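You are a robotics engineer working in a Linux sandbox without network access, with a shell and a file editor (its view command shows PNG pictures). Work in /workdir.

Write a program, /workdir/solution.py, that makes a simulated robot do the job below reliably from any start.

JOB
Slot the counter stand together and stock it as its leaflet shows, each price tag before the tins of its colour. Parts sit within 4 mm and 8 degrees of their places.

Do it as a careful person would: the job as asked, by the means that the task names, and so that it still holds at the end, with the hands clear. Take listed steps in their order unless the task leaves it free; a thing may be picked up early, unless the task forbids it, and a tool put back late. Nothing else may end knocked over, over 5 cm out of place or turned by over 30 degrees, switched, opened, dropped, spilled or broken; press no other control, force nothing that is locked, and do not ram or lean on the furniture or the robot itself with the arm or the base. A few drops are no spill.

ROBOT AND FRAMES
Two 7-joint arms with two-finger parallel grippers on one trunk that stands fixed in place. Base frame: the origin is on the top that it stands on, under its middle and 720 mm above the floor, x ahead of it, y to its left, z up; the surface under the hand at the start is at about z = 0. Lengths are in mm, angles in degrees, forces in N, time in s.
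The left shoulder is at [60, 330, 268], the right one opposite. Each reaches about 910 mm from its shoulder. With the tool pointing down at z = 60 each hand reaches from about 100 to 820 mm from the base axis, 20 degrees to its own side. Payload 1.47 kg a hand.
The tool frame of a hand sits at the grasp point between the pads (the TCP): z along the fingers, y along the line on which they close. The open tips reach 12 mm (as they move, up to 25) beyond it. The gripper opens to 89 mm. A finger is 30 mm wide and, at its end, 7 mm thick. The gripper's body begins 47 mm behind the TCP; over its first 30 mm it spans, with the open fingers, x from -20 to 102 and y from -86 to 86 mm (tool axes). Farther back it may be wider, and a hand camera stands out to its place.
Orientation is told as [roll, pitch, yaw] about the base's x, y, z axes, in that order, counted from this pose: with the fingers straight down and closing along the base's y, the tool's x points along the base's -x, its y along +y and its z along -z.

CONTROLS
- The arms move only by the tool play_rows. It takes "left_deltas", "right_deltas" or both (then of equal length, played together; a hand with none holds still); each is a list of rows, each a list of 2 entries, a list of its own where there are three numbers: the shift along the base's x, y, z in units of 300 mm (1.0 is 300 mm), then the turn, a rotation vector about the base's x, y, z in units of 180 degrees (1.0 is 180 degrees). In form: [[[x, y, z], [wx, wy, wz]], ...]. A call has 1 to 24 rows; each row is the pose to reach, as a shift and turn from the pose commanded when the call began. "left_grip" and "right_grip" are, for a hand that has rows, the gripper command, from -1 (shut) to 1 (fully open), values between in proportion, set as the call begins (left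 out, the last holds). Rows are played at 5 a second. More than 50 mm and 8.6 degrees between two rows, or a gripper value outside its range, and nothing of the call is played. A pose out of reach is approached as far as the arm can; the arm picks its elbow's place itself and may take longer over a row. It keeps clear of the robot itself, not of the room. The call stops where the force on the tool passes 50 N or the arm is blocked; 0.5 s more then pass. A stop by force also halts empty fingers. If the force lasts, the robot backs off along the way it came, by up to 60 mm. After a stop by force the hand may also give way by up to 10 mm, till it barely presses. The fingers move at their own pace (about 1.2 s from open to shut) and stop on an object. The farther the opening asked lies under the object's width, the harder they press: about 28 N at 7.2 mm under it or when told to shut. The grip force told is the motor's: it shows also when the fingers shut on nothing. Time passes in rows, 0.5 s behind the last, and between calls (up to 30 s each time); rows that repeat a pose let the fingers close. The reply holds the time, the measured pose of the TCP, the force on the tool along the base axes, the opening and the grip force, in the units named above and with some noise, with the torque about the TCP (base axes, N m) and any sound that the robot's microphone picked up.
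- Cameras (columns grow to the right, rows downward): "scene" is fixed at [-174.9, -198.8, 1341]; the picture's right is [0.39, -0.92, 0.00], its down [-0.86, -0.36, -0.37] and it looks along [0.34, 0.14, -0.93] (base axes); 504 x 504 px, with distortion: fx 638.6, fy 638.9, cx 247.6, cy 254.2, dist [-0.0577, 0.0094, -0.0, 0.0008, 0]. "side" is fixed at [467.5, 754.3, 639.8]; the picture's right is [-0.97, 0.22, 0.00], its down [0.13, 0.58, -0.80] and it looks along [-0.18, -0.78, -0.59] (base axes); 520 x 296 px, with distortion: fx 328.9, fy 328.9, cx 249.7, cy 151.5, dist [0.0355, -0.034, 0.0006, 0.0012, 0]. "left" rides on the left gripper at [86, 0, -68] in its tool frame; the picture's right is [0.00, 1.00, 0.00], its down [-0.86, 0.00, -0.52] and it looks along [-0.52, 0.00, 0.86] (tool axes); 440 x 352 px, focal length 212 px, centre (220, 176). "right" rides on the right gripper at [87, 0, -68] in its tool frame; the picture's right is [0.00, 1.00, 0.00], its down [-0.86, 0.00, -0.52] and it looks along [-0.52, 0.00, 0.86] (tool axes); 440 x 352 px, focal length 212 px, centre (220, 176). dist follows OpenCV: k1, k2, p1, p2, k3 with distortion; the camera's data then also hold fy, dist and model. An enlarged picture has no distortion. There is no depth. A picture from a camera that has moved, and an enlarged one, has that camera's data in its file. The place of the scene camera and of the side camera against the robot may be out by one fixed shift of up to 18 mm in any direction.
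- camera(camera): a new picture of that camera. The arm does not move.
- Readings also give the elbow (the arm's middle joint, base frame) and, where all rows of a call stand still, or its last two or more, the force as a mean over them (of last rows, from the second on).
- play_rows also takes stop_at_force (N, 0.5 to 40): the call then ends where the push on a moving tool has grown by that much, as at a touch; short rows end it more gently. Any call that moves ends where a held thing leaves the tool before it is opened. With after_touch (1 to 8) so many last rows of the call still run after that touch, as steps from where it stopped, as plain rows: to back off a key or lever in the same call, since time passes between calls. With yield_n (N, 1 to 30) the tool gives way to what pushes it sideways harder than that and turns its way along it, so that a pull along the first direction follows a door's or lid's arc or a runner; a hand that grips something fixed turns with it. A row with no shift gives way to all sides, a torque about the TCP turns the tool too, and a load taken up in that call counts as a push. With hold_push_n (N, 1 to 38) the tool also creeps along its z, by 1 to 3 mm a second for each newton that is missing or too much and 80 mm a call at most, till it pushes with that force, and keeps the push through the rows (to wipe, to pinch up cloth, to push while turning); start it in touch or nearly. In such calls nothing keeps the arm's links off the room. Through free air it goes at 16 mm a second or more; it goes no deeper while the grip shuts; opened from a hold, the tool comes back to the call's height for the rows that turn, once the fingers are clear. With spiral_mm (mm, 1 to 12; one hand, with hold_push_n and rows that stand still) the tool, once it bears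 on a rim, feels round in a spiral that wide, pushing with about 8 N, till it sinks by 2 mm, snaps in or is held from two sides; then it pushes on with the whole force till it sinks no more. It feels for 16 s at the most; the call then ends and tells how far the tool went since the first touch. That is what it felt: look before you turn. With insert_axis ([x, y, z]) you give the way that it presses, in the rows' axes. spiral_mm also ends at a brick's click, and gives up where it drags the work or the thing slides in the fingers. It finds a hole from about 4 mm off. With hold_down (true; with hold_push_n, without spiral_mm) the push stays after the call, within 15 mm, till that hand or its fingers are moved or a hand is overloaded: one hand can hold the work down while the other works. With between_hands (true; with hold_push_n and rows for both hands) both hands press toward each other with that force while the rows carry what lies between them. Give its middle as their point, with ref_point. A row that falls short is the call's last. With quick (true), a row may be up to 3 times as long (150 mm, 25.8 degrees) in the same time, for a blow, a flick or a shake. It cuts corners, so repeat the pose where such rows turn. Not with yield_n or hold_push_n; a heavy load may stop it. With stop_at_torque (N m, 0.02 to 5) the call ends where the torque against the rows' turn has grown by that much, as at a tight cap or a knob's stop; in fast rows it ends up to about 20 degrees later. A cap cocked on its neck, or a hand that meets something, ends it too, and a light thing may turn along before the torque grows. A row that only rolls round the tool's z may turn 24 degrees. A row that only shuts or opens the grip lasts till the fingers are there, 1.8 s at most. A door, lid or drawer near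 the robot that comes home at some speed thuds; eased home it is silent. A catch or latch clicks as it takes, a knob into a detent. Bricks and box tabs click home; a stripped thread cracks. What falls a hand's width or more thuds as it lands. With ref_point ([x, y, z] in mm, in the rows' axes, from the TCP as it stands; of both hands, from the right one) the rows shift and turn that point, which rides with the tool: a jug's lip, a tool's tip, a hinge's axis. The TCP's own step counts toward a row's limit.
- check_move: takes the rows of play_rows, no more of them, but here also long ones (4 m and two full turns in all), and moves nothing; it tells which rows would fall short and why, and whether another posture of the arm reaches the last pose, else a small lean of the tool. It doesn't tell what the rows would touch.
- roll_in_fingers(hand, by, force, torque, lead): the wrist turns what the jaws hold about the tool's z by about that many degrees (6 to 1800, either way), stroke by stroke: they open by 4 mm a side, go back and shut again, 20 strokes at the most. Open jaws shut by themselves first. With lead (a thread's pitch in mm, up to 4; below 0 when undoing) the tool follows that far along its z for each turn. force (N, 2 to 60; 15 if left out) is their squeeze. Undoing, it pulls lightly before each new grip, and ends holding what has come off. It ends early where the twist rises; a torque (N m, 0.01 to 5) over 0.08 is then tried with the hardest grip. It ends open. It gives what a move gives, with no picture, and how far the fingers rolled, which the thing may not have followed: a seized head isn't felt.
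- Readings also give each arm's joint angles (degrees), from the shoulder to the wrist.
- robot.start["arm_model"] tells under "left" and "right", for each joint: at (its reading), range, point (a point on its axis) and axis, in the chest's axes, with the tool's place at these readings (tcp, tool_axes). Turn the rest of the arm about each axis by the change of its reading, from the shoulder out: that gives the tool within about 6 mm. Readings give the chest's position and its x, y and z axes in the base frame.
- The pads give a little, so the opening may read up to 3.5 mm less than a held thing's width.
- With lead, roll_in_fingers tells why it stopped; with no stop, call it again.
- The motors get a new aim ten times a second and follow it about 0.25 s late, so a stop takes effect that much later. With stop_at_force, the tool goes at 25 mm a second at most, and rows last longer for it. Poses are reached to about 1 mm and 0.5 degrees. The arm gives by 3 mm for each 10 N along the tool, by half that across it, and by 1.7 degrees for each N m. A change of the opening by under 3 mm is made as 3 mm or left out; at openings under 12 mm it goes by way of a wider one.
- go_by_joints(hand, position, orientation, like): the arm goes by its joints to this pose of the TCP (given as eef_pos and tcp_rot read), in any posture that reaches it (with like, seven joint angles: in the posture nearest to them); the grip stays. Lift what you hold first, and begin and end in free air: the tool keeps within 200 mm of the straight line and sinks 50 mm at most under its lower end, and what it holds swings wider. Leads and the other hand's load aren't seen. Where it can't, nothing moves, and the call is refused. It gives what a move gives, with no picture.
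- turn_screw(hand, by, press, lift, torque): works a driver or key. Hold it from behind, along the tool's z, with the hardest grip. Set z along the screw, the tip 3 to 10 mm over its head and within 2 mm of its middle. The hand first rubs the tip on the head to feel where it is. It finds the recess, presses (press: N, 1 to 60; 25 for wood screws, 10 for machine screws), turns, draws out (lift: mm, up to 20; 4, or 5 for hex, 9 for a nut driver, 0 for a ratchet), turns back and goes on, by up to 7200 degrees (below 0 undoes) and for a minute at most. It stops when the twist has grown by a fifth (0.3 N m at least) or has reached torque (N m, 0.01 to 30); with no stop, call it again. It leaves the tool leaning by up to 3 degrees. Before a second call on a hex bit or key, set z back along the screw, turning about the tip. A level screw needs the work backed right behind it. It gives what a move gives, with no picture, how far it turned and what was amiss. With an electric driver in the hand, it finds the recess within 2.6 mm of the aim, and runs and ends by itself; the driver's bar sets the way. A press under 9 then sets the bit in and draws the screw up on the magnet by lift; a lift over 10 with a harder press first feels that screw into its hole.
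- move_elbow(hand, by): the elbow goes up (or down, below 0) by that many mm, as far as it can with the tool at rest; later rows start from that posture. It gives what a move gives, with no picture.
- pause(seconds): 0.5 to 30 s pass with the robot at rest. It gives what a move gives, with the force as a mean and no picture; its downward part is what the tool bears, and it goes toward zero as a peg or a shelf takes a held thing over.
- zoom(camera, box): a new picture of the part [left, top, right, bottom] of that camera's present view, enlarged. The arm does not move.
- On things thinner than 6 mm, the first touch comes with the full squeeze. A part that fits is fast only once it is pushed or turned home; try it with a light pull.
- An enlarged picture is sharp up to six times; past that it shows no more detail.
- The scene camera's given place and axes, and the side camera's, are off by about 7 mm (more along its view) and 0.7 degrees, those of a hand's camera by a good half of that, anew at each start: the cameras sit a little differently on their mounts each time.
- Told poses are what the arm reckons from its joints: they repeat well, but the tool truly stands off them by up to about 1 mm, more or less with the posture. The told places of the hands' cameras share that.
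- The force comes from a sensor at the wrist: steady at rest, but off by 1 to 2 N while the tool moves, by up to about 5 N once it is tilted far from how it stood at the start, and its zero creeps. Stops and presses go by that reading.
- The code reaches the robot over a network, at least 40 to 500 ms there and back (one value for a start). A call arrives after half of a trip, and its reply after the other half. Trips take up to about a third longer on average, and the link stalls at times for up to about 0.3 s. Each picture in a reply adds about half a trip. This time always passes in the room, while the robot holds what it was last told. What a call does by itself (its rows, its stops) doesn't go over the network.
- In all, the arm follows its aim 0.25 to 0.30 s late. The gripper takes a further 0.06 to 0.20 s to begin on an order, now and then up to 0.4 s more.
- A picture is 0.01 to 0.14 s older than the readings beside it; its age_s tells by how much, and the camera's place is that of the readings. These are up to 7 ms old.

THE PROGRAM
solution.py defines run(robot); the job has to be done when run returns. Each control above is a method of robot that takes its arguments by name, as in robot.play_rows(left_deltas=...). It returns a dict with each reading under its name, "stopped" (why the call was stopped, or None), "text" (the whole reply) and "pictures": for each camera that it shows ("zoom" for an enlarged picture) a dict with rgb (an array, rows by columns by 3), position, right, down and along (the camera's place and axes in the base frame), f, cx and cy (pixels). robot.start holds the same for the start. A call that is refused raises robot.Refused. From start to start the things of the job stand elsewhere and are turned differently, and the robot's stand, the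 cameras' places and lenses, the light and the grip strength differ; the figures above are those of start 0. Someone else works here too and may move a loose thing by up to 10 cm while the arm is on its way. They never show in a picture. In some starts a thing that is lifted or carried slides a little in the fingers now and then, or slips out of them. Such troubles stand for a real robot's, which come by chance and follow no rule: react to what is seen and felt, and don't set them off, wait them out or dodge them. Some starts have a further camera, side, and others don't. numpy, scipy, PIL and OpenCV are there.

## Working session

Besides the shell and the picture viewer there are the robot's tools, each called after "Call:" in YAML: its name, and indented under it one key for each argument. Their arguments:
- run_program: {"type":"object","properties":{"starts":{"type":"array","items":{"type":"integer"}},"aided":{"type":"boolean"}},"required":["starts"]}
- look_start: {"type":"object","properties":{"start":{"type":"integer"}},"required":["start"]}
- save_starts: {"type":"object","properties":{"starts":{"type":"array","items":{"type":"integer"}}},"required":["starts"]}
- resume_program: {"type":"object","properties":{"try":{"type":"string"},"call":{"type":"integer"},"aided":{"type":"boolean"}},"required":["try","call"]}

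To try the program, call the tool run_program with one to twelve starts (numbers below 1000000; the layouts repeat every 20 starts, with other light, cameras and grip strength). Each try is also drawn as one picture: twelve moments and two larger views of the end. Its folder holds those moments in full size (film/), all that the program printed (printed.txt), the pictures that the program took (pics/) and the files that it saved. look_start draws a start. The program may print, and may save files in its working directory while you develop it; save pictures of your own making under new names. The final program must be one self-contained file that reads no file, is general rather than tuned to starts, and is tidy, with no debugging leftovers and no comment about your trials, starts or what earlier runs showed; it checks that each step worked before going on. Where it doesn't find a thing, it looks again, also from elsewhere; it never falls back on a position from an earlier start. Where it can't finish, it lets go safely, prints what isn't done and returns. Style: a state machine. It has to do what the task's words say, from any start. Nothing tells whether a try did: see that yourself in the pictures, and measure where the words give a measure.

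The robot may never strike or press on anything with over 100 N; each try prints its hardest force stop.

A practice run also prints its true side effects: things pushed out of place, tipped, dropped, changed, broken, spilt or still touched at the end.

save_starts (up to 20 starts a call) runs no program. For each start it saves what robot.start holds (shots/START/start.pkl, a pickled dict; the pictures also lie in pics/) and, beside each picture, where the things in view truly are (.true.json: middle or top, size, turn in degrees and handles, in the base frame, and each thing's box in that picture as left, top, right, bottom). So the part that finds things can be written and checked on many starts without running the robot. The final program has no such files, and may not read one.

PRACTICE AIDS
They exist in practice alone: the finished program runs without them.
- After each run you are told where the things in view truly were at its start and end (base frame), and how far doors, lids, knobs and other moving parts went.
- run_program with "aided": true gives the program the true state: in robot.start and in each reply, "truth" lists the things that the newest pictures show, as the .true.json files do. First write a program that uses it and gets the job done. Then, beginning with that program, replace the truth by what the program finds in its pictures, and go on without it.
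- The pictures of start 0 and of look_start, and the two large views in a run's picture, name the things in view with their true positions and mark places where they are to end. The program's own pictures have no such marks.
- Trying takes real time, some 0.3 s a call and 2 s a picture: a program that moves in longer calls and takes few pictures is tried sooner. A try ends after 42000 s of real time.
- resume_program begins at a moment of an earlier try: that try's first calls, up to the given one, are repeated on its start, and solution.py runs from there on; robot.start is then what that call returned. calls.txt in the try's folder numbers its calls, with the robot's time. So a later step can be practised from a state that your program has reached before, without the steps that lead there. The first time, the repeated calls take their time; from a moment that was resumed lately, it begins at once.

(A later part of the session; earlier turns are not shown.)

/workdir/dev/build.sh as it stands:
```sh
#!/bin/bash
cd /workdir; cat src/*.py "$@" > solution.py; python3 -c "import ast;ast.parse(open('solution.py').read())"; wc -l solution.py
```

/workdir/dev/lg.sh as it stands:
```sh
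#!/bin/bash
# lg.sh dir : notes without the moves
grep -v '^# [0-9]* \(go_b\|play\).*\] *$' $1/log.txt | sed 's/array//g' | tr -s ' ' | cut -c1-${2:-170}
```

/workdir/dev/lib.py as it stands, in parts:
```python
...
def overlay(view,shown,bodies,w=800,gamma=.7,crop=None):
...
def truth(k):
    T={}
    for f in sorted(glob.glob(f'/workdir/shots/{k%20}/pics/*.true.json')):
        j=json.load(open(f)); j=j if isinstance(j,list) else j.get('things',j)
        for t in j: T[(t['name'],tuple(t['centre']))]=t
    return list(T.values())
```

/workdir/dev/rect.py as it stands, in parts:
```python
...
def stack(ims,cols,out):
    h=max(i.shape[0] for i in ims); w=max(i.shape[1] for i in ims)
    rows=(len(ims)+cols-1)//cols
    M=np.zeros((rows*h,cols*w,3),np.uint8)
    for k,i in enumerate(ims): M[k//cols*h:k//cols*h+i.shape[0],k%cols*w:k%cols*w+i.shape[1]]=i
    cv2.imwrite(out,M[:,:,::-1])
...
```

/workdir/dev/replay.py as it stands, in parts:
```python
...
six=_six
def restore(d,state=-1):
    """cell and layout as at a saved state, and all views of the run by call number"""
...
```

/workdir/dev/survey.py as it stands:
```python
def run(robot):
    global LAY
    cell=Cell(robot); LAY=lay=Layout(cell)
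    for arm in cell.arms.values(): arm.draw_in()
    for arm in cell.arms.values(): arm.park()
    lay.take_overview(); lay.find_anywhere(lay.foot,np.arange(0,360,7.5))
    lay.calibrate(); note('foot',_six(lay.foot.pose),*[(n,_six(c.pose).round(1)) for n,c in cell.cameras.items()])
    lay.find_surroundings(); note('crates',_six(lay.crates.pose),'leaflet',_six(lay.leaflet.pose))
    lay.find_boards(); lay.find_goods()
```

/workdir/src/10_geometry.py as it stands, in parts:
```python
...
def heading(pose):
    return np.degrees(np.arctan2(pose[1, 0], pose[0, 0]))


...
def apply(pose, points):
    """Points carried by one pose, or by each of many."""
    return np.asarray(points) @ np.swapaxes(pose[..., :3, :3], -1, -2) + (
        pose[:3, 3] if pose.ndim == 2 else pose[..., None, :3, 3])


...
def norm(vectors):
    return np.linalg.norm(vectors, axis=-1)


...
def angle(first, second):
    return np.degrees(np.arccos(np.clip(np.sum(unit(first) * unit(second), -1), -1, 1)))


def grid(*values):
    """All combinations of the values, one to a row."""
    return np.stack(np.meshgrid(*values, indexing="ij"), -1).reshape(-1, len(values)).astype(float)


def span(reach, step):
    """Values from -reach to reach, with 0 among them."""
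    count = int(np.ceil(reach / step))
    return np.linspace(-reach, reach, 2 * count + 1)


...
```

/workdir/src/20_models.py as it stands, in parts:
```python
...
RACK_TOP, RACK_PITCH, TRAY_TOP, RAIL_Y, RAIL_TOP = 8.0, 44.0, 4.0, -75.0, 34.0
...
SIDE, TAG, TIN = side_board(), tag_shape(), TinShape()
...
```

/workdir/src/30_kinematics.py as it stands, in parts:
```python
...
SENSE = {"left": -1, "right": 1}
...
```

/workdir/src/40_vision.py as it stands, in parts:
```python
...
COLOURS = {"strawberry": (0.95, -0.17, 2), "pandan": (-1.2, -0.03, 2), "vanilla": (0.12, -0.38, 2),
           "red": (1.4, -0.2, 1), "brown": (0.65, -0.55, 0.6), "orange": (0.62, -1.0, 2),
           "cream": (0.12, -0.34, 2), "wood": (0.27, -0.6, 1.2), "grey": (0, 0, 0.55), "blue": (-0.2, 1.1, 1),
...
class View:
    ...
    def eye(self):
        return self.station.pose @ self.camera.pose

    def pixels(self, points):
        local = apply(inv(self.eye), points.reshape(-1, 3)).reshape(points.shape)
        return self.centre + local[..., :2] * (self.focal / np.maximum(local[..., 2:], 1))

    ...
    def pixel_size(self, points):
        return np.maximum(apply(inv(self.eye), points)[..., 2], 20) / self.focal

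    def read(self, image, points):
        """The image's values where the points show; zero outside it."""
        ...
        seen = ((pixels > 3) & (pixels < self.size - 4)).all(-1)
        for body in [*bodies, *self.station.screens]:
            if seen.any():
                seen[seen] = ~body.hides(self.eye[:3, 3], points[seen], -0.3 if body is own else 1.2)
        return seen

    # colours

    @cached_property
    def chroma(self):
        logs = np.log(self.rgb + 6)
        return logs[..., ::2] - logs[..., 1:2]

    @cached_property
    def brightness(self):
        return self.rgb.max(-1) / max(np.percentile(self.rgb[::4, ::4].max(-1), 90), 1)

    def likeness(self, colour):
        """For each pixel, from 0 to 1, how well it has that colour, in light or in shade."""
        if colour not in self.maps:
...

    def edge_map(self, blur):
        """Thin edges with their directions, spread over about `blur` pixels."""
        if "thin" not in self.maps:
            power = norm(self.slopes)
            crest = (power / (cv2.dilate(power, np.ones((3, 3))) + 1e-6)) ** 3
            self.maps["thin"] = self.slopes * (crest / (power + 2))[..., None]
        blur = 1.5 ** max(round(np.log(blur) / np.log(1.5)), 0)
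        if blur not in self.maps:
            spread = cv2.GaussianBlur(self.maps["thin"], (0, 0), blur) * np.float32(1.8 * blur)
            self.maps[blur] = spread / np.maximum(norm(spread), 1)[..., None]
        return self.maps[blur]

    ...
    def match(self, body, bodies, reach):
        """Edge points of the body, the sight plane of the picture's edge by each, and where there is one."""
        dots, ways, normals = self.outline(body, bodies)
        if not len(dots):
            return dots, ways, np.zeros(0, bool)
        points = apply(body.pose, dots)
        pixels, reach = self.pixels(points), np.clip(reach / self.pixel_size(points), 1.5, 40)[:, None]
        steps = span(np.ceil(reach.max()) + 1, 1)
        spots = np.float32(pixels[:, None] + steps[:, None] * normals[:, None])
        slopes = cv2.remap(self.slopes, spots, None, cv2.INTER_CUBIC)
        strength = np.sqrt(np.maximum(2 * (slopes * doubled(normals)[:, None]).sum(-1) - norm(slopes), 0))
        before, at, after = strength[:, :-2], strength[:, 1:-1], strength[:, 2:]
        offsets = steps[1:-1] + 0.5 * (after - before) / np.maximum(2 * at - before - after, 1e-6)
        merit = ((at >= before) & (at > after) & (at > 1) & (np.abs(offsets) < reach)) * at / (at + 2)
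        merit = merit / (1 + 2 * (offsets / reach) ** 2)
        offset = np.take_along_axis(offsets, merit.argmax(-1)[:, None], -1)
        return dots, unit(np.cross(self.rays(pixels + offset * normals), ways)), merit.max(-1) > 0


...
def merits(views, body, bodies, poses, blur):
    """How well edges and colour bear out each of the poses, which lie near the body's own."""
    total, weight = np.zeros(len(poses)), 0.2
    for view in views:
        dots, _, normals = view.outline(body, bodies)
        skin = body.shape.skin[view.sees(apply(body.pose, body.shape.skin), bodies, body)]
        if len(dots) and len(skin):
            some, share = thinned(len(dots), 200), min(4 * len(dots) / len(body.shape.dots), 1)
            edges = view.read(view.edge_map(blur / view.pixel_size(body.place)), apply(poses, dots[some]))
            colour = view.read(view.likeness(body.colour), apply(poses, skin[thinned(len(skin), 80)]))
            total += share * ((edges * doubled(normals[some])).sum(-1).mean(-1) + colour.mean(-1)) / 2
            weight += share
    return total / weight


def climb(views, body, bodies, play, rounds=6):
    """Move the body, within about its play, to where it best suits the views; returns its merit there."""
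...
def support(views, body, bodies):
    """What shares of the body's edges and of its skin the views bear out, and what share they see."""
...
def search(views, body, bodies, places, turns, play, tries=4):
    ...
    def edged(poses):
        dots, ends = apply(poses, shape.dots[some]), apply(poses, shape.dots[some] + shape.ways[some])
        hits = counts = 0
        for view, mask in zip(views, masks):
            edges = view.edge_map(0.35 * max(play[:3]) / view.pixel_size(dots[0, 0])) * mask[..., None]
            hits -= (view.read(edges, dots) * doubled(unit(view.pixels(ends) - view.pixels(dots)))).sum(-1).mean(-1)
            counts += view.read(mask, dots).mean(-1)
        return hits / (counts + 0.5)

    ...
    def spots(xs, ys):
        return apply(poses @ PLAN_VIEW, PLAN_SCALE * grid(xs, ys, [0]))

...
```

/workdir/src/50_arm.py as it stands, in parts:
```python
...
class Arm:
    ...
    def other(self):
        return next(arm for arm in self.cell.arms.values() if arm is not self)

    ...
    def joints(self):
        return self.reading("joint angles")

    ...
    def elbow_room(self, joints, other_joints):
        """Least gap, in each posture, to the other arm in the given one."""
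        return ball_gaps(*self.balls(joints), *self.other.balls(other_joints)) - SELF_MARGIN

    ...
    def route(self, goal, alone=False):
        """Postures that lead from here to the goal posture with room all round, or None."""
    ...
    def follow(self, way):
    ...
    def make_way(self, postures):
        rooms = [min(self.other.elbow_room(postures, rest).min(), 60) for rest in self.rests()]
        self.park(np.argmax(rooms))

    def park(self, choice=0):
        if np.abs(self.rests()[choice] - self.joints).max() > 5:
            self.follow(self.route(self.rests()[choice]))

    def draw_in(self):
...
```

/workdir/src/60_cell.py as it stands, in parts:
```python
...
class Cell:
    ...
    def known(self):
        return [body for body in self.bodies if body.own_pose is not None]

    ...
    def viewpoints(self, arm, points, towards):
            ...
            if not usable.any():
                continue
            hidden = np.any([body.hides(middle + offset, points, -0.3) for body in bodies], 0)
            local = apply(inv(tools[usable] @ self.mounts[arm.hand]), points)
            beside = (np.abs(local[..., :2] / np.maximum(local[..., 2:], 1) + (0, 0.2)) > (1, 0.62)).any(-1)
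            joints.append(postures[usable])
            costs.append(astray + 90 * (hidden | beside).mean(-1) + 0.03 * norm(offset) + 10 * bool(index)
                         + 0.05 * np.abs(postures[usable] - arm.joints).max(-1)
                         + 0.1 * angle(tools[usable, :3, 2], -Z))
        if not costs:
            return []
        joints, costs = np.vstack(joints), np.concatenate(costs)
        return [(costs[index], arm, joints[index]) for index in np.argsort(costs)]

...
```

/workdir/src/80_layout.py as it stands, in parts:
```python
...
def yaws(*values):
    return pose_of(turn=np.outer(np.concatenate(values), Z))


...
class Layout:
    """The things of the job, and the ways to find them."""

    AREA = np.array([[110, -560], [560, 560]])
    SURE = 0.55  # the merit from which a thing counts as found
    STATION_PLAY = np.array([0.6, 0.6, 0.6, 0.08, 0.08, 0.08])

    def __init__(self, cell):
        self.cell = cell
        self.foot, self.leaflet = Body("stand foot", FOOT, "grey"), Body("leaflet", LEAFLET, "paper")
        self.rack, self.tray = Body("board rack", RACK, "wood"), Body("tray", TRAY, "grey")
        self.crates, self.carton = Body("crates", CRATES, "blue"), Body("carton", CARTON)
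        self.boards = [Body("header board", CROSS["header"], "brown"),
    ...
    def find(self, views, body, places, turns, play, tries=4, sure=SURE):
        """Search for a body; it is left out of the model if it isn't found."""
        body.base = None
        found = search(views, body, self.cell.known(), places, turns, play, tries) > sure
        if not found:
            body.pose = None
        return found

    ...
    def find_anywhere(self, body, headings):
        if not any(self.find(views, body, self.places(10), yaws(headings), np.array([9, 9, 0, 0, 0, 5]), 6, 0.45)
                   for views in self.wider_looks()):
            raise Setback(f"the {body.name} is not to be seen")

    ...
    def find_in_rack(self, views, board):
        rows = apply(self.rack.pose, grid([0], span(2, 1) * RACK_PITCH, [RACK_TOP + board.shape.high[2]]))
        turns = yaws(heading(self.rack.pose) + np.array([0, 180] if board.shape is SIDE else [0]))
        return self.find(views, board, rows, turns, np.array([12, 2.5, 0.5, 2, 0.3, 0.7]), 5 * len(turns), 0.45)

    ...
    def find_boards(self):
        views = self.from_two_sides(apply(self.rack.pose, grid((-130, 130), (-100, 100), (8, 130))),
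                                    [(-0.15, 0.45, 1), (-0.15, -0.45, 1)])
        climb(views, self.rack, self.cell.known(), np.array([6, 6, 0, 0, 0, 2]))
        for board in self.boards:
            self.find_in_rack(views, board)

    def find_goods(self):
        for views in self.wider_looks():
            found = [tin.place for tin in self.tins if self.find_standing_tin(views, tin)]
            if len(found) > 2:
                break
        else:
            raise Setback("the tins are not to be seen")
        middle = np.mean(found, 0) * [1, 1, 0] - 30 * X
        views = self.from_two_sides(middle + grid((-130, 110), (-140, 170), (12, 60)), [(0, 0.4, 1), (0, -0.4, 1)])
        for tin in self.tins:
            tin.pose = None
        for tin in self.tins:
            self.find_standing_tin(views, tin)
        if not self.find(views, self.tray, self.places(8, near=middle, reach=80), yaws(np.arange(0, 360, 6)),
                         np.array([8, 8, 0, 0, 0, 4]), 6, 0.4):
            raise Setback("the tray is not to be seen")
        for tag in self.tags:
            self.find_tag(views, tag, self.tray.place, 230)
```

View /workdir/start0/pics/000_scene.png

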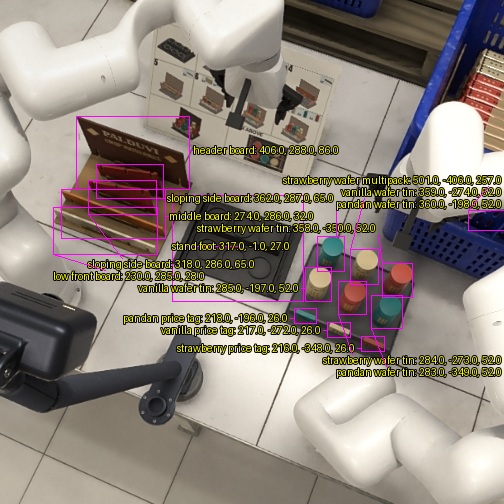

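```bash
cd /workdir && dev/lg.sh runs/010_start31; dev/lg.sh runs/010_start34; ls runs/010_start31 runs/004_start0 runs/005_start0 runs/006_start0 runs/007_start8| tr '\n' ' '; cat dev/rect.py | head -60; cat dev/t6.py; python3 -c "
exec(open('dev/lib.py').read())
for t in truth(0): print(t)
" | cut -c1-220
```

```text
search stand foot 4 merit 0.64 [336.9 -3.6 0. 0. 0. 91.8] [ 84.8 95.6 132.8] cpu 4.57
# 12 go_b l t 21.10 [289.9 -77.1 253.8] [-18.1 -3. 115.8] F [0.4 0.4 0.7] gap 88.80 [ 63 2 6 112 -19 72 11] OFF 5 
search stand foot 1 merit 0.57 [319.7 -0.6 1.9 -0.3 -0.3 91.9] [81.3 98.1 62.7] cpu 1.96
search stand foot 1 merit 0.58 [320.2 3. -1. -1.3 -0.4 92. ] [76.3 99.2 68.3] cpu 1.83
search stand foot 1 merit 0.59 [323.9 1.5 2.3 -0.6 0.7 91.7] [82. 97.8 64.2] cpu 1.80
search stand foot 1 merit 0.56 [322.5 -2.8 -1. -0.3 0.7 92.1] [84.2 93. 64.3] cpu 1.84
search stand foot 1 merit 0.54 [325.8 1.8 -0.5 -0.6 0.3 92.2] [80.8 92. 68. ] cpu 1.99
search stand foot 1 merit 0.55 [321.4 -0.6 -2.2 -0.2 -0.4 92.3] [84.5 93.8 66.8] cpu 2.60
search stand foot 1 merit 0.56 [337.2 -3.9 3.3 -1.8 0.6 91.5] [85.5 96.3 73.7] cpu 1.83
foot [322.1 1.5 0.3 -0. 0. 92.3] ('scene', ([ 7.5, -10.1, 0.6, -1.2, -0.9, -0.6])) ('right', ([-0.9, -2.2, -0.5, 0. , -0.1, -0. ])) ('left', ([-4.4, -0.5, 4.5, 0.1, 0.4, 
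plan view ['strawberry', 'pandan', 'vanilla'] 0.92 [471. 171. 0. 0. 0. -90.]
plan view ['strawberry', 'pandan', 'vanilla'] 0.77 [480. 174. 0. 0. 0. -94.]
search board rack 10 merit 0.49 [262.7 327.3 0. 0. 0. -90.8] [ 71.3 59.2 297.4] cpu 5.50
crates [ 416. -256. 0. 0. 0. -90.] leaflet [481.5 172.8 0. 0. 0. -94.5]
search header board 8 merit 0.32 [350.2 326.8 85.5 0.2 0.1 -91.1] [ 46.4 38.2 117.7] cpu 2.99
search side board 8 merit 0.62 [267.3 330.2 64. 1.3 -0. -92.7] [ 78.2 77.2 113.3] cpu 3.16
search side board 8 merit 0.46 [308.7 328.1 64.8 -0.1 0.2 -91.2] [ 45.1 63.5 121.1] cpu 3.07
search middle board 8 merit 0.47 [221. 333.9 31.2 -0.8 0.2 -91.7] [49. 64.4 94. ] cpu 1.75
search front board 8 merit 0.52 [213.7 336.1 27.5 -0.8 -0. -91.9] [50. 85. 63.9] cpu 1.74
Traceback (most recent call last):
 File "solution.py", line 1528, in run
 try: _run(rec)
 ~~~~^^^^^
 File "solution.py", line 1488, in run
 lay.find_boards(); lay.find_goods()
 ~~~~~~~~~~~~~~^^
 File "solution.py", line 1462, in find_goods
 found = [tin.place for tin in self.tins if self.find_standing_tin(views, tin)]
 ~~~~~~~~~~~~~~~~~~~~~~^^^^^^^^^^^^
 File "solution.py", line 1446, in find_standing_tin
 return self.find(views, tin, self.places(6, [TIN_HEIGHT / 2 + 2]), yaws([heading(self.tray.pose)]),
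 ~~~~~~~^^^^^^^^^^^^^^^^
 File "solution.py", line 48, in heading
 return np.degrees(np.arctan2(pose[1, 0], pose[0, 0]))
 ~~~~^^^^^^
TypeError: 'NoneType' object is not subscriptable

search stand foot 4 merit 0.64 [328.8 -0.8 0. 0. 0. -82.9] [ 84.4 97.9 113.3] cpu 4.03
# 13 go_b l t 23.70 [295.1 -70. 258.3] [-9.2 -7.5 97.7] F [ 0.4 -0.3 0.4] gap 88.70 [ 60 1 5 110 -12 73 -14] OFF 4 
search stand foot 1 merit 0.55 [322.1 10. 3.1 0.2 0.7 -84. ] [86.3 90.2 65.1] cpu 1.98
search stand foot 1 merit 0.55 [326.3 11.3 0.8 0.7 0.2 -83.9] [84.3 92.4 70.1] cpu 1.86
search stand foot 1 merit 0.55 [323.5 5.2 3.6 -0.2 0.2 -84.1] [80.9 94.7 62. ] cpu 1.69
# 36 go_b r t 55.50 [229. 17.2 354.7] [ 8.7 -4.8 -120.7] F [ 0.1 0.2 -0.1] gap 88.70 [ 64 -13 4 109 -7 90 9] OFF 5 
# 37 go_b r t 57.20 [293.2 102.4 249.1] [ 17.1 -9.6 -118.3] F [ 0.2 -0.2 0.3] gap 88.70 [ 63 12 6 98 -17 82 11] OFF 6 
search stand foot 1 merit 0.55 [322. 1.8 -0.3 -0.3 -0.6 -84.1] [82.7 95.1 62.1] cpu 1.89
search stand foot 1 merit 0.55 [331.8 2.2 -2.7 0.9 0.2 -83.9] [83.6 94.8 70.1] cpu 2.30
search stand foot 1 merit 0.57 [319.4 7.7 -4.8 0.2 0.4 -84. ] [86. 94.5 68.7] cpu 1.94
search stand foot 1 merit 0.57 [328.2 -1.4 4.6 1.6 -0.3 -82.9] [87.9 96.2 79.8] cpu 1.78
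foot [325.2 7.6 0.2 0. 0. -83.8] ('scene', ([-2.4, -8.4, 7.9, -0.4, -0.4, 1. ])) ('right', ([-1.6, -5.9, -3.1, -0. , 0.4, -0.1])) ('left', ([-2.8, -3.3, 2.7, 0.2, 0.1, -0
plan view ['strawberry', 'pandan', 'vanilla'] 0.90 [513. 199. 0. 0. 0. -82.]
plan view ['strawberry', 'pandan', 'vanilla'] 0.77 [507.1 198.2 0. 0. 0. -78. ]
search board rack 10 merit 0.42 [314.1 315.7 0. 0. 0. -94.7] [ 70.1 56.7 333.6] cpu 5.68
# 71 go_b l t 111.30 [176.6 91.7 408.9] [ 0.2 0. -90. ] F [0.6 0. 0.2] gap 88.70 [ 59 -38 3 120 2 98 152] OFF 4 
# 72 go_b l t 112.80 [238.1 86.9 326.6] [ 17.7 -3.4 -93.6] F [0.6 0. 0. ] gap 88.70 [ 59 -46 3 143 -12 72 151] OFF 4 
search board rack 11 merit 0.43 [314.1 315.8 0. 0. 0. -94.7] [ 71.7 56.7 358.1] cpu 5.81
search board rack 12 merit 0.43 [314.1 315.8 0. 0. 0. -94.7] [ 71.7 56.7 358.1] cpu 5.75
search board rack 13 merit 0.43 [314.2 315.7 0. 0. 0. -94.8] [ 70.9 55.9 432.6] cpu 6.60
search board rack 14 merit 0.43 [314.4 315.7 0. 0. 0. -94.8] [ 71.2 56.5 476.8] cpu 7.53
# 86 go_b r t 165.30 [ 249.4 -394. 322.2] [ 20.6 28.6 -73. ] F [ 0.1 -0.5 0.4] gap 88.70 [ -51 -48 -3 143 27 103 -153] OFF 5 
search board rack 15 merit 0.43 [314.4 315.7 0. 0. 0. -94.8] [ 71.2 56.5 476.8] cpu 7.79
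search board rack 16 merit 0.43 [314.5 315.7 0. 0. 0. -94.8] [ 71. 53.9 539.6] cpu 8.35
Traceback (most recent call last):
 File "solution.py", line 1528, in run
 try: _run(rec)
 ~~~~^^^^^
 File "solution.py", line 1487, in run
 lay.find_surroundings(); note('crates',_six(lay.crates.pose),'leaflet',_six(lay.leaflet.pose))
 ~~~~~~~~~~~~~~~~~~~~~^^
 File "solution.py", line 1435, in find_surroundings
 self.find_anywhere(self.rack, np.arange(-180, 0, 7.5))
 ~~~~~~~~~~~~~~~~~~^^^^^^^^^^^^^^^^^^^^^^^^^^^^^^^^^^^^
 File "solution.py", line 1354, in find_anywhere
 raise Setback(f"the {body.name} is not to be seen")
<run_path>.Setback: the board rack is not to be seen

runs/004_start0: R_0.pkl R_0.png R_1.pkl R_1.png R_2.pkl R_2.png R_3.pkl R_3.png R_all.pkl R_all.png calls.txt film film.png front_held.pkl front_held.png front_pre.pkl front_pre.png front_v.pkl front_v.png front_z1.pkl front_z1.png front_z2.pkl front_z2.png head_held.pkl head_held.png head_pre.pkl head_pre.png head_v.pkl head_v.png head_z1.pkl head_z1.png head_z2.pkl head_z2.png mid_held.pkl mid_held.png mid_pre.pkl mid_pre.png mid_v.pkl mid_v.png mid_z1.pkl mid_z1.png mid_z2.pkl mid_z2.png pics printed.txt side_held.pkl side_held.png side_pre.pkl side_pre.png side_v.pkl side_v.png side_z0.pkl side_z0.png side_z1.pkl side_z1.png side_z2.pkl side_z2.png solution.py  runs/005_start0: calls.txt film film.png g_-0.5.pkl g_-0.5.png g_-1.pkl g_-1.png g_0.5.pkl g_0.5.png g_0.pkl g_0.png g_1.pkl g_1.png h_1.pkl h_1.png h_2.pkl h_2.png pics printed.txt solution.py t_held.pkl t_held.png t_pre.pkl t_pre.png t_v1.pkl t_v1.png t_v2.pkl t_v2.png t_v3.pkl t_v3.png t_w1.pkl t_w1.png t_w2.pkl t_w2.png t_z0.pkl t_z0.png t_z1.pkl t_z1.png t_z2.pkl t_z2.png t_z3.pkl t_z3.png  runs/006_start0: calls.txt e_l0.pkl e_l0.png e_l1.pkl e_l1.png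 e_l2.pkl e_l2.png e_l3.pkl e_l3.png e_l4.pkl e_l4.png e_l5.pkl e_l5.png e_l6.pkl e_l6.png e_r0.pkl e_r0.png e_r1.pkl e_r1.png e_r2.pkl e_r2.png e_r3.pkl e_r3.png e_scene.pkl e_scene.png e_side.pkl e_side.png film film.png pics printed.txt solution.py  runs/007_start8: calls.txt data.pkl film film.png pics printed.txt solution.py  runs/010_start31: calls.pkl calls.txt film film.png log.txt pics printed.txt solution.py states.pkl import pickle,numpy as np,cv2
def proj(p,P):
    q=(np.asarray(P,float)-p['position'])@np.array([p['right'],p['down'],p['along']]).T
    return np.stack([p['cx']+p['f']*q[...,0]/q[...,2],p['cy']+p['f']*q[...,1]/q[...,2]],-1)
def load(f): return pickle.load(open(f,'rb'))[0]
def rect(p,O,U,V,ur,vr,s,grid=10,gamma=1):
    us=np.arange(ur[0],ur[1],1/s); vs=np.arange(vr[1],vr[0],-1/s)
    P=np.array(O)+us[None,:,None]*np.array(U)+vs[:,None,None]*np.array(V)
    m=(proj(p,P)-0.5).astype(np.float32)
    im=cv2.remap(p['rgb'],m[...,0],m[...,1],cv2.INTER_CUBIC)
    im=(255*(im/255.)**gamma).astype(np.uint8)
    o=im.copy()
    for u in np.arange(np.ceil(ur[0]/grid)*grid,ur[1],grid):
        c=int(round((u-ur[0])*s)); cv2.line(o,(c,0),(c,len(vs)),(0,255,0),1)
    for v in np.arange(np.ceil(vr[0]/grid)*grid,vr[1],grid):
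        r=int(round((vr[1]-v)*s)); cv2.line(o,(0,r),(len(us),r),(0,255,0),1)
    im=cv2.addWeighted(im,.75,o,.25,0)
    for u in np.arange(np.ceil(ur[0]/grid)*grid,ur[1],grid):
        c=int(round((u-ur[0])*s)); cv2.putText(im,f'{u:g}',(c-8,10),0,.35,(0,255,255),1)
    for v in np.arange(np.ceil(vr[0]/grid)*grid,vr[1],grid):
        r=int(round((vr[1]-v)*s)); cv2.putText(im,f'{v:g}',(0,r+3),0,.35,(0,255,255),1)
    return im
def stack(ims,cols,out):
    h=max(i.shape[0] for i in ims); w=max(i.shape[1] for i in ims)
    rows=(len(ims)+cols-1)//cols
    M=np.zeros((rows*h,cols*w,3),np.uint8)
    for k,i in enumerate(ims): M[k//cols*h:k//cols*h+i.shape[0],k%cols*w:k%cols*w+i.shape[1]]=i
    cv2.imwrite(out,M[:,:,::-1])
def ray(p,uv):
    d=np.array([(uv[0]-p['cx'])/p['f'],(uv[1]-p['cy'])/p['f'],1])@np.array([p['right'],p['down'],p['along']]); return np.array(p['position']),d/np.linalg.norm(d)
def tri(obs):
    A=np.zeros((3,3)); b=np.zeros(3); rs=[ray(*o) for o in obs]
    for c,d in rs: M=np.eye(3)-np.outer(d,d); A+=M; b+=M@c
    P=np.linalg.solve(A,b); return P.round(1),[round(float(np.linalg.norm(np.cross(P-c,d))),1) for c,d in rs]
def onz(p,uv,z):
    c,d=ray(p,uv); return (c+d*(z-c[2])/d[2]).round(1)
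def drawbox(im,p,lo,hi,s=1,col=(0,255,0)):
    import itertools
    C=np.array(list(itertools.product(*zip(lo,hi))),float)
    for i in range(8):
        for j in range(i):
            if (C[i]!=C[j]).sum()==1:
                P=np.linspace(C[i],C[j],60); P=P[(P-p['position'])@p['along']>20]
                if len(P)>1: cv2.polylines(im,[(proj(p,P)*s).astype(np.int32)],False,col,1)
exec(open('/workdir/dev/lib.py').read())
def loaddata(d):
    T,log=pickle.load(open(d+'/data.pkl','rb')); cams={}; V={}
    for l,c,p,r in log:
        if l[:3]=='fin': continue
        if c not in cams: cams[c]=Camera(c,p)
        V[l]=View(Station(cams[c],told_pose(p)),p)
    views=[v for l,v in V.items() if l.startswith('foot_')]
    t=[t for t in T if t['name']=='stand foot'][0]; foot=Body('foot',FOOT,'grey',tpose(t,0)); P0=foot.pose
    for v,pl in ((V['foot_left0'],6),(V['foot_right0'],6),(V['scene_foot'],20)):
        foot.pose=P0; climb([v],foot,[foot],np.array([pl,pl,4,.7,.7,1.5]),8); v.camera.pose=inv(v.station.pose)@P0@inv(foot.pose)@v.station.pose
    foot.pose=P0; play={foot:np.array([20,20,.1,.02,.02,5]),**{c:np.array([9,9,9,1,1,1]) for c in cams.values()}}
    fit(views+[V['scene_foot']],[foot],[foot],play,(8,5,3,2,1,.7)); return T,V,foot
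if __name__=='__main__':
    T,V,foot=loaddata('runs/008_start28')
    print([t for t in truth(8) if 'leaflet' in t['name']],[t for t in T if 'leaflet' in t['name']])
    L=pose_of([565,73,0],[0,0,-92]); ims=[]
    S=L@pose_of([0,-96.5,2],[62,0,0])
    for l in ('scene_work','foot_right1','foot_left2','rack'):
        v=V[l]; P=apply(S,grid(np.arange(-230,230,.65),np.arange(305,-15,-.65),[0])); im=v.read(v.rgb,P).reshape(708,-1,3).transpose(1,0,2).astype(np.uint8).copy()
        for u in range(-200,201,50): cv2.putText(im,f'|{u}',(int((u+230)/.65)-2,im.shape[0]-5),0,.4,(0,120,255))
        for w in range(0,300,25): cv2.putText(im,f'_{w}',(0,int((305-w)/.65)-1),0,.4,(0,120,255))
        ims.append(im)
    stack(ims,2,'my/m.png')
{'name': 'stand foot', 'centre': [317.0, -1.0, 27.0], 'size': [250.0, 176.0, 53.0], 'yaw': -88.0, 'tilt': 0, 'foot_top_z': [0.0, 53.0], 'box': [204, 141, 282, 206]}
{'name': 'sloping side board', 'centre': [318.0, 286.0, 65.0], 'size': [160.0, 5.0, 114.0], 'yaw': -89.0, 'tilt': 0, 'foot_top_z': [8.0, 122.0], 'box': [255, 188, 277, 280]}
{'name': 'sloping side board', 'centre': [362.0, 287.0, 65.0], 'size': [160.0, 5.0, 114.0], 'yaw': -89.0, 'tilt': 0, 'foot_top_z': [8.0, 122.0], 'box': [236, 191, 256, 284]}
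{'name': 'low front board', 'centre': [230.0, 285.0, 28.0], 'size': [250.0, 5.0, 40.0], 'yaw': -89.0, 'tilt': 0, 'foot_top_z': [8.0, 48.0], 'box': [282, 193, 326, 291]}
{'name': 'middle board', 'centre': [274.0, 286.0, 32.0], 'size': [250.0, 5.0, 47.0], 'yaw': -89.0, 'tilt': 0, 'foot_top_z': [8.0, 55.0], 'box': [266, 193, 306, 296]}
{'name': 'header board', 'centre': [406.0, 288.0, 86.0], 'size': [250.0, 5.0, 155.0], 'yaw': -89.0, 'tilt': 0, 'foot_top_z': [8.0, 163.0], 'box': [212, 167, 239, 306]}
{'name': 'strawberry price tag', 'centre': [216.0, -348.0, 26.0], 'size': [44.0, 10.0, 27.0], 'yaw': -91.0, 'tilt': 0, 'foot_top_z': [12.0, 39.0], 'box': [245, 100, 250, 112]}
{'name': 'strawberry wafer tin', 'centre': [284.0, -273.0, 52.0], 'size': [45.0, 45.0, 95.0], 'yaw': -91.0, 'tilt': 0, 'foot_top_z': [4.0, 99.0], 'box': [226, 97, 240, 126]}
{'name': 'strawberry wafer tin', 'centre': [358.0, -350.0, 52.0], 'size': [45.0, 45.0, 95.0], 'yaw': -91.0, 'tilt': 0, 'foot_top_z': [4.0, 99.0], 'box': [203, 90, 215, 116]}
{'name': 'pandan price tag', 'centre': [218.0, -196.0, 26.0], 'size': [44.0, 10.0, 27.0], 'yaw': -91.0, 'tilt': 0, 'foot_top_z': [12.0, 39.0], 'box': [254, 121, 259, 133]}
{'name': 'pandan wafer tin', 'centre': [283.0, -349.0, 52.0], 'size': [45.0, 45.0, 95.0], 'yaw': -91.0, 'tilt': 0, 'foot_top_z': [4.0, 99.0], 'box': [223, 88, 235, 115]}
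{'name': 'pandan wafer tin', 'centre': [360.0, -198.0, 52.0], 'size': [45.0, 45.0, 95.0], 'yaw': -91.0, 'tilt': 0, 'foot_top_z': [4.0, 99.0], 'box': [207, 109, 222, 140]}
{'name': 'vanilla price tag', 'centre': [217.0, -272.0, 26.0], 'size': [44.0, 10.0, 27.0], 'yaw': -91.0, 'tilt': 0, 'foot_top_z': [12.0, 39.0], 'box': [249, 110, 255, 122]}
{'name': 'vanilla wafer tin', 'centre': [285.0, -197.0, 52.0], 'size': [45.0, 45.0, 95.0], 'yaw': -91.0, 'tilt': 0, 'foot_top_z': [4.0, 99.0], 'box': [230, 107, 244, 137]}
{'name': 'vanilla wafer tin', 'centre': [359.0, -274.0, 52.0], 'size': [45.0, 45.0, 95.0], 'yaw': -91.0, 'tilt': 0, 'foot_top_z': [4.0, 99.0], 'box': [205, 99, 219, 127]}
{'name': 'strawberry wafer multipack', 'centre': [501.0, -406.0, 257.0], 'size': [187.0, 65.0, 88.0], 'yaw': 87.0, 'tilt': 0, 'foot_top_z': [213.0, 301.0]}
```

```bash
cd /workdir && cat > dev/t8.py <<'E'
exec(open('/workdir/dev/replay.py').read())
cell,lay,V=restore('runs/010_start31')
ks=sorted(V)[-8:]; print(ks,[ (V[k].camera.name,V[k].eye[:3,3].round(),round(float(V[k].pixel_size(lay.rack.place)),2)) for k in ks])
for t in truth(11): 
    if 'board' in t['name']: print(t['name'],t['centre'],t['yaw'],t['tilt'])
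print(six(lay.rack.pose))
stack([overlay(V[k],[lay.rack],cell.known(),440,.8) for k in ks],4,'my/m.png')
E
python3 dev/t8.py
```

```text
[71, 72, 73, 74, 76, 77, 78, 79] [('left', array([150., 495., 568.]), 0.59), ('left', array([150., 495., 568.]), 0.59), ('left', array([150., 495., 568.]), 0.59), ('left', array([150., 495., 568.]), 0.59), ('left', array([412., 338., 321.]), 0.57), ('left', array([412., 338., 321.]), 0.57), ('left', array([412., 338., 321.]), 0.57), ('left', array([412., 338., 321.]), 0.57)]
sloping side board [266.0, 329.0, 65.0] -93.0 0
sloping side board [310.0, 326.0, 65.0] -93.0 0
low front board [179.0, 334.0, 28.0] -93.0 0
middle board [223.0, 331.0, 32.0] -93.0 0
header board [354.0, 324.0, 86.0] -93.0 0
[256.89 331.08   0.     0.     0.   -89.99]
```

View /workdir/my/m.png

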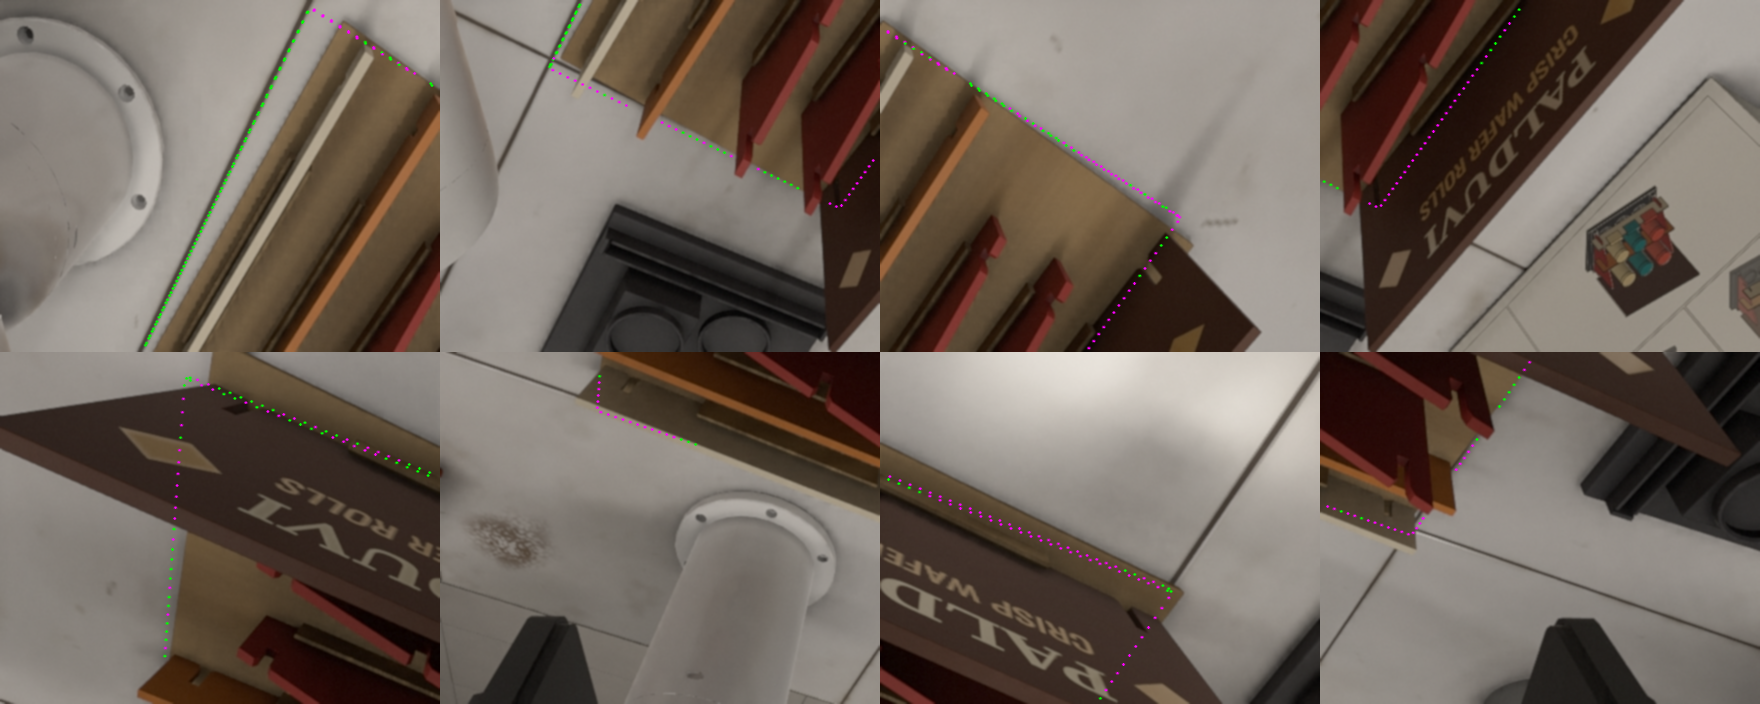

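```bash
cd /workdir && python3 - <<'E'
import re
p='src/40_vision.py'; s=open(p).read()
s=s.replace('''    # edges

    @cached_property
    def slopes''','''    def beside(self, colour):
        """For each pixel, how much an edge there speaks for a thing of that colour."""
        if ("beside", colour) not in self.maps:
            near = cv2.dilate(cv2.blur(self.likeness(colour), (3, 3)), np.ones((7, 7)))
            self.maps["beside", colour] = np.minimum(0.3 + near, 1)
        return self.maps["beside", colour]

    # edges

    @cached_property
    def slopes''')
s=s.replace('''    def edge_map(self, blur):
        """Thin edges with their directions, spread over about `blur` pixels."""''','''    def edge_map(self, colour, blur):
        """Thin edges by that colour, with their directions, spread over about `blur` pixels."""''')
s=s.replace('''        if blur not in self.maps:
            spread = cv2.GaussianBlur(self.maps["thin"], (0, 0), blur) * np.float32(1.8 * blur)
            self.maps[blur] = spread / np.maximum(norm(spread), 1)[..., None]
        return self.maps[blur]''','''        if (colour, blur) not in self.maps:
            edges = self.maps["thin"] * self.beside(colour)[..., None]
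            spread = cv2.GaussianBlur(edges, (0, 0), blur) * np.float32(1.8 * blur)
            self.maps[colour, blur] = spread / np.maximum(norm(spread), 1)[..., None]
        return self.maps[colour, blur]''')
s=s.replace('''        merit = merit / (1 + 2 * (offsets / reach) ** 2)
''','''        merit *= cv2.remap(self.beside(body.colour), spots[:, 1:-1], None, cv2.INTER_LINEAR)
        merit /= 1 + 2 * (offsets / reach) ** 2
''')
s=s.replace('''            edges = view.read(view.edge_map(blur / view.pixel_size(body.place)), apply(poses, dots[some]))''','''            edges = view.edge_map(body.colour, blur / view.pixel_size(body.place))
            edges = view.read(edges, apply(poses, dots[some]))''')
s=s.replace('view.edge_map(0.35 * max','view.edge_map(body.colour, 0.35 * max')
open(p,'w').write(s)
p='src/80_layout.py'; s=open(p).read()
s=s.replace('''        rows = apply(self.rack.pose, grid([0], span(2, 1) * RACK_PITCH, [RACK_TOP + board.shape.high[2]]))
        turns = yaws(heading(self.rack.pose) + np.array([0, 180] if board.shape is SIDE else [0]))
        return self.find(views, board, rows, turns, np.array([12, 2.5, 0.5, 2, 0.3, 0.7]), 5 * len(turns), 0.45)''','''        places = apply(self.rack.pose, grid(span(30, 6), span(100, 3), [RACK_TOP + board.shape.high[2]]))
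        turns = yaws(*(heading(self.rack.pose) + span(4, 2) + way for way in (0, 180)[:1 + (board.shape is SIDE)]))
        return self.find(views, board, places, turns, np.array([5, 2.5, 0.5, 2, 0.3, 1.5]), 4, 0.4)''')
s=s.replace("yaws([heading(self.tray.pose)])","yaws([-90])")
s=s.replace('''            self.find_in_rack(views, board)
''','''            self.find_in_rack(views, board)
        climb(views, self.rack, self.cell.known(), np.array([6, 6, 0, 0, 0, 2]))
''')
s=s.replace("np.array([9, 9, 0, 0, 0, 5]), 6, 0.45)","np.array([9, 9, 0, 0, 0, 5]), 6, 0.33)")
open(p,'w').write(s)
E
cat >> dev/replay.py <<'E'
_search=search
def search(views,body,*a,**k):
    t=time.process_time(); m=_search(views,body,*a,**k); print('search',body.name,len(views),'merit %.2f'%m,six(body.pose).round(1),(np.array(support(views,body,[*{*a[0],body}]))*100).round(),'cpu %.1f'%(time.process_time()-t)); return m
E
cat > dev/t8.py <<'E'
exec(open('/workdir/dev/replay.py').read())
cell,lay,V=restore('runs/010_start31')
ks=sorted(V)[-8:]; views=[V[k] for k in ks]
for b in lay.boards: b.pose=None
lay.overview=[V[k] for k in sorted(V)[:4]]+[v for v in V.values() if v.camera.name!='scene' and abs(v.focal-212)<8]
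lay.find_anywhere(lay.rack, np.arange(-180, 0, 7.5))
print(climb(views, lay.rack, cell.known(), np.array([6, 6, 0, 0, 0, 2])),six(lay.rack.pose))
for b in lay.boards: lay.find_in_rack(views,b)
print(climb(views, lay.rack, cell.known(), np.array([6, 6, 0, 0, 0, 2])),six(lay.rack.pose))
stack([overlay(V[k],[lay.rack]+[b for b in lay.boards if b.pose is not None],cell.known(),560,.7) for k in ks[:3]+ks[4:7]],3,'my/m.png')
E
python3 dev/t8.py
```

```text
search board rack 12 merit 0.47 [265.5 330.2   0.    0.    0.  -93.1] [ 73.  61. 369.] cpu 13.0
0.371768935334924 [266.47 329.12   0.     0.     0.   -93.27]
search header board 8 merit 0.38 [354.7 325.9  85.2   0.4   0.1 -93.3] [ 84.  39. 117.] cpu 5.8
search side board 8 merit 0.65 [267.1 330.1  64.    0.6   0.1 -93. ] [ 80.  82. 113.] cpu 4.1
search side board 8 merit 0.59 [311.  327.9  64.1   0.7  -0.1 -93. ] [ 78.  71. 119.] cpu 3.8
search middle board 8 merit 0.70 [223.4 330.7  30.7   1.6  -0.1 -93.2] [91. 83. 91.] cpu 3.3
search front board 8 merit 0.63 [180.3 335.4  26.9   3.5  -0.1 -93.2] [92. 73. 95.] cpu 3.4
0.487349904312725 [266.47 329.13   0.     0.     0.   -93.27]
```

View /workdir/my/m.png

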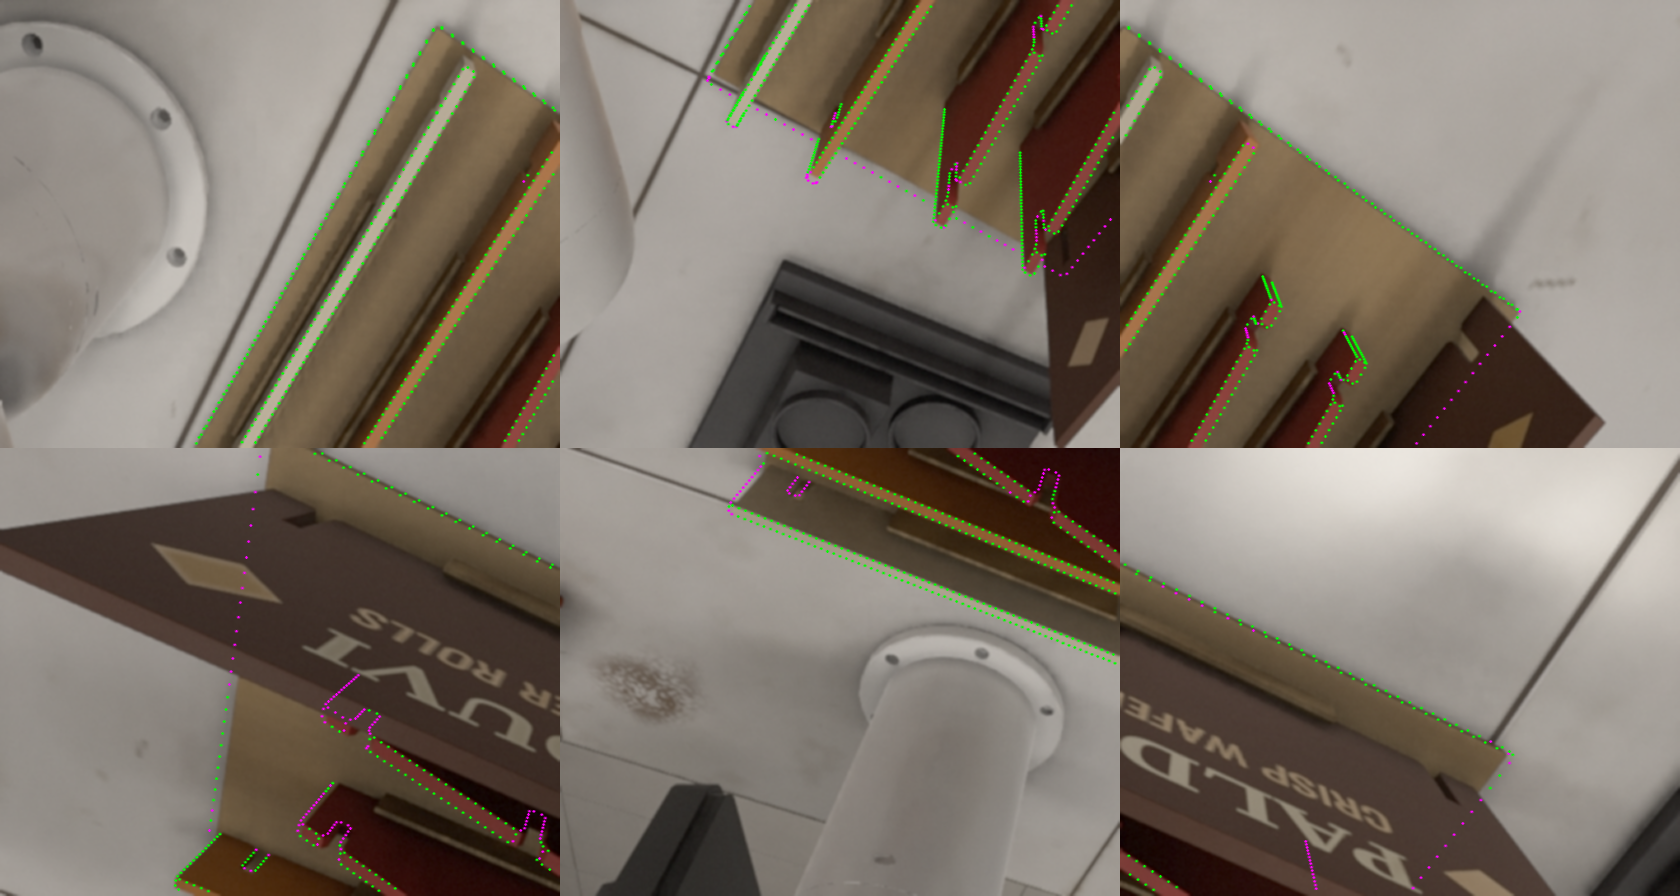

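```bash
cd /workdir && python3 - <<'E'
p='src/50_arm.py'; s=open(p).read()
s=s.replace('''        rooms = [min(self.other.elbow_room(postures, rest).min(), 60) for rest in self.rests()]
        self.park(np.argmax(rooms))

    def park(self, choice=0):
        if np.abs(self.rests()[choice] - self.joints).max() > 5:
            self.follow(self.route(self.rests()[choice]))
''','''        """Go to a rest that leaves room for these postures of the other arm."""
        rests = sorted(self.rests(), key=lambda rest: -min(self.other.elbow_room(postures, rest).min(), 60))
        if np.abs(rests[0] - self.joints).max() > 5:
            self.follow(next((way for way in map(self.route, rests) if way is not None), None))

    def park(self):
        self.make_way(self.other.joints[None])
''')
open(p,'w').write(s)
p='src/60_cell.py'; s=open(p).read()
s=s.replace('''                         + 0.1 * angle(tools[usable, :3, 2], -Z))''','''                         + 0.1 * angle(tools[usable, :3, 2], -Z)
                         + 0.08 * np.maximum(SENSE[arm.hand] * tools[usable, 1, 3], 0))''')
open(p,'w').write(s)
p='src/40_vision.py'; s=open(p).read()
s=s.replace('"brown": (0.65, -0.55, 0.6)','"brown": (0.45, -0.25, 0.6)')
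open(p,'w').write(s)
p='src/80_layout.py'; s=open(p).read()
s=s.replace("np.array([8, 8, 0, 0, 0, 4]), 6, 0.4)","np.array([8, 8, 0, 0, 0, 4]), 6, 0.3)").replace("SURE = 0.55","SURE = 0.4")
open(p,'w').write(s)
E
sed -i '/^CAMERA_MOUNT/d' src/30_kinematics.py; dev/build.sh dev/survey.py dev/hook.py
```

```text
1544 solution.py
```

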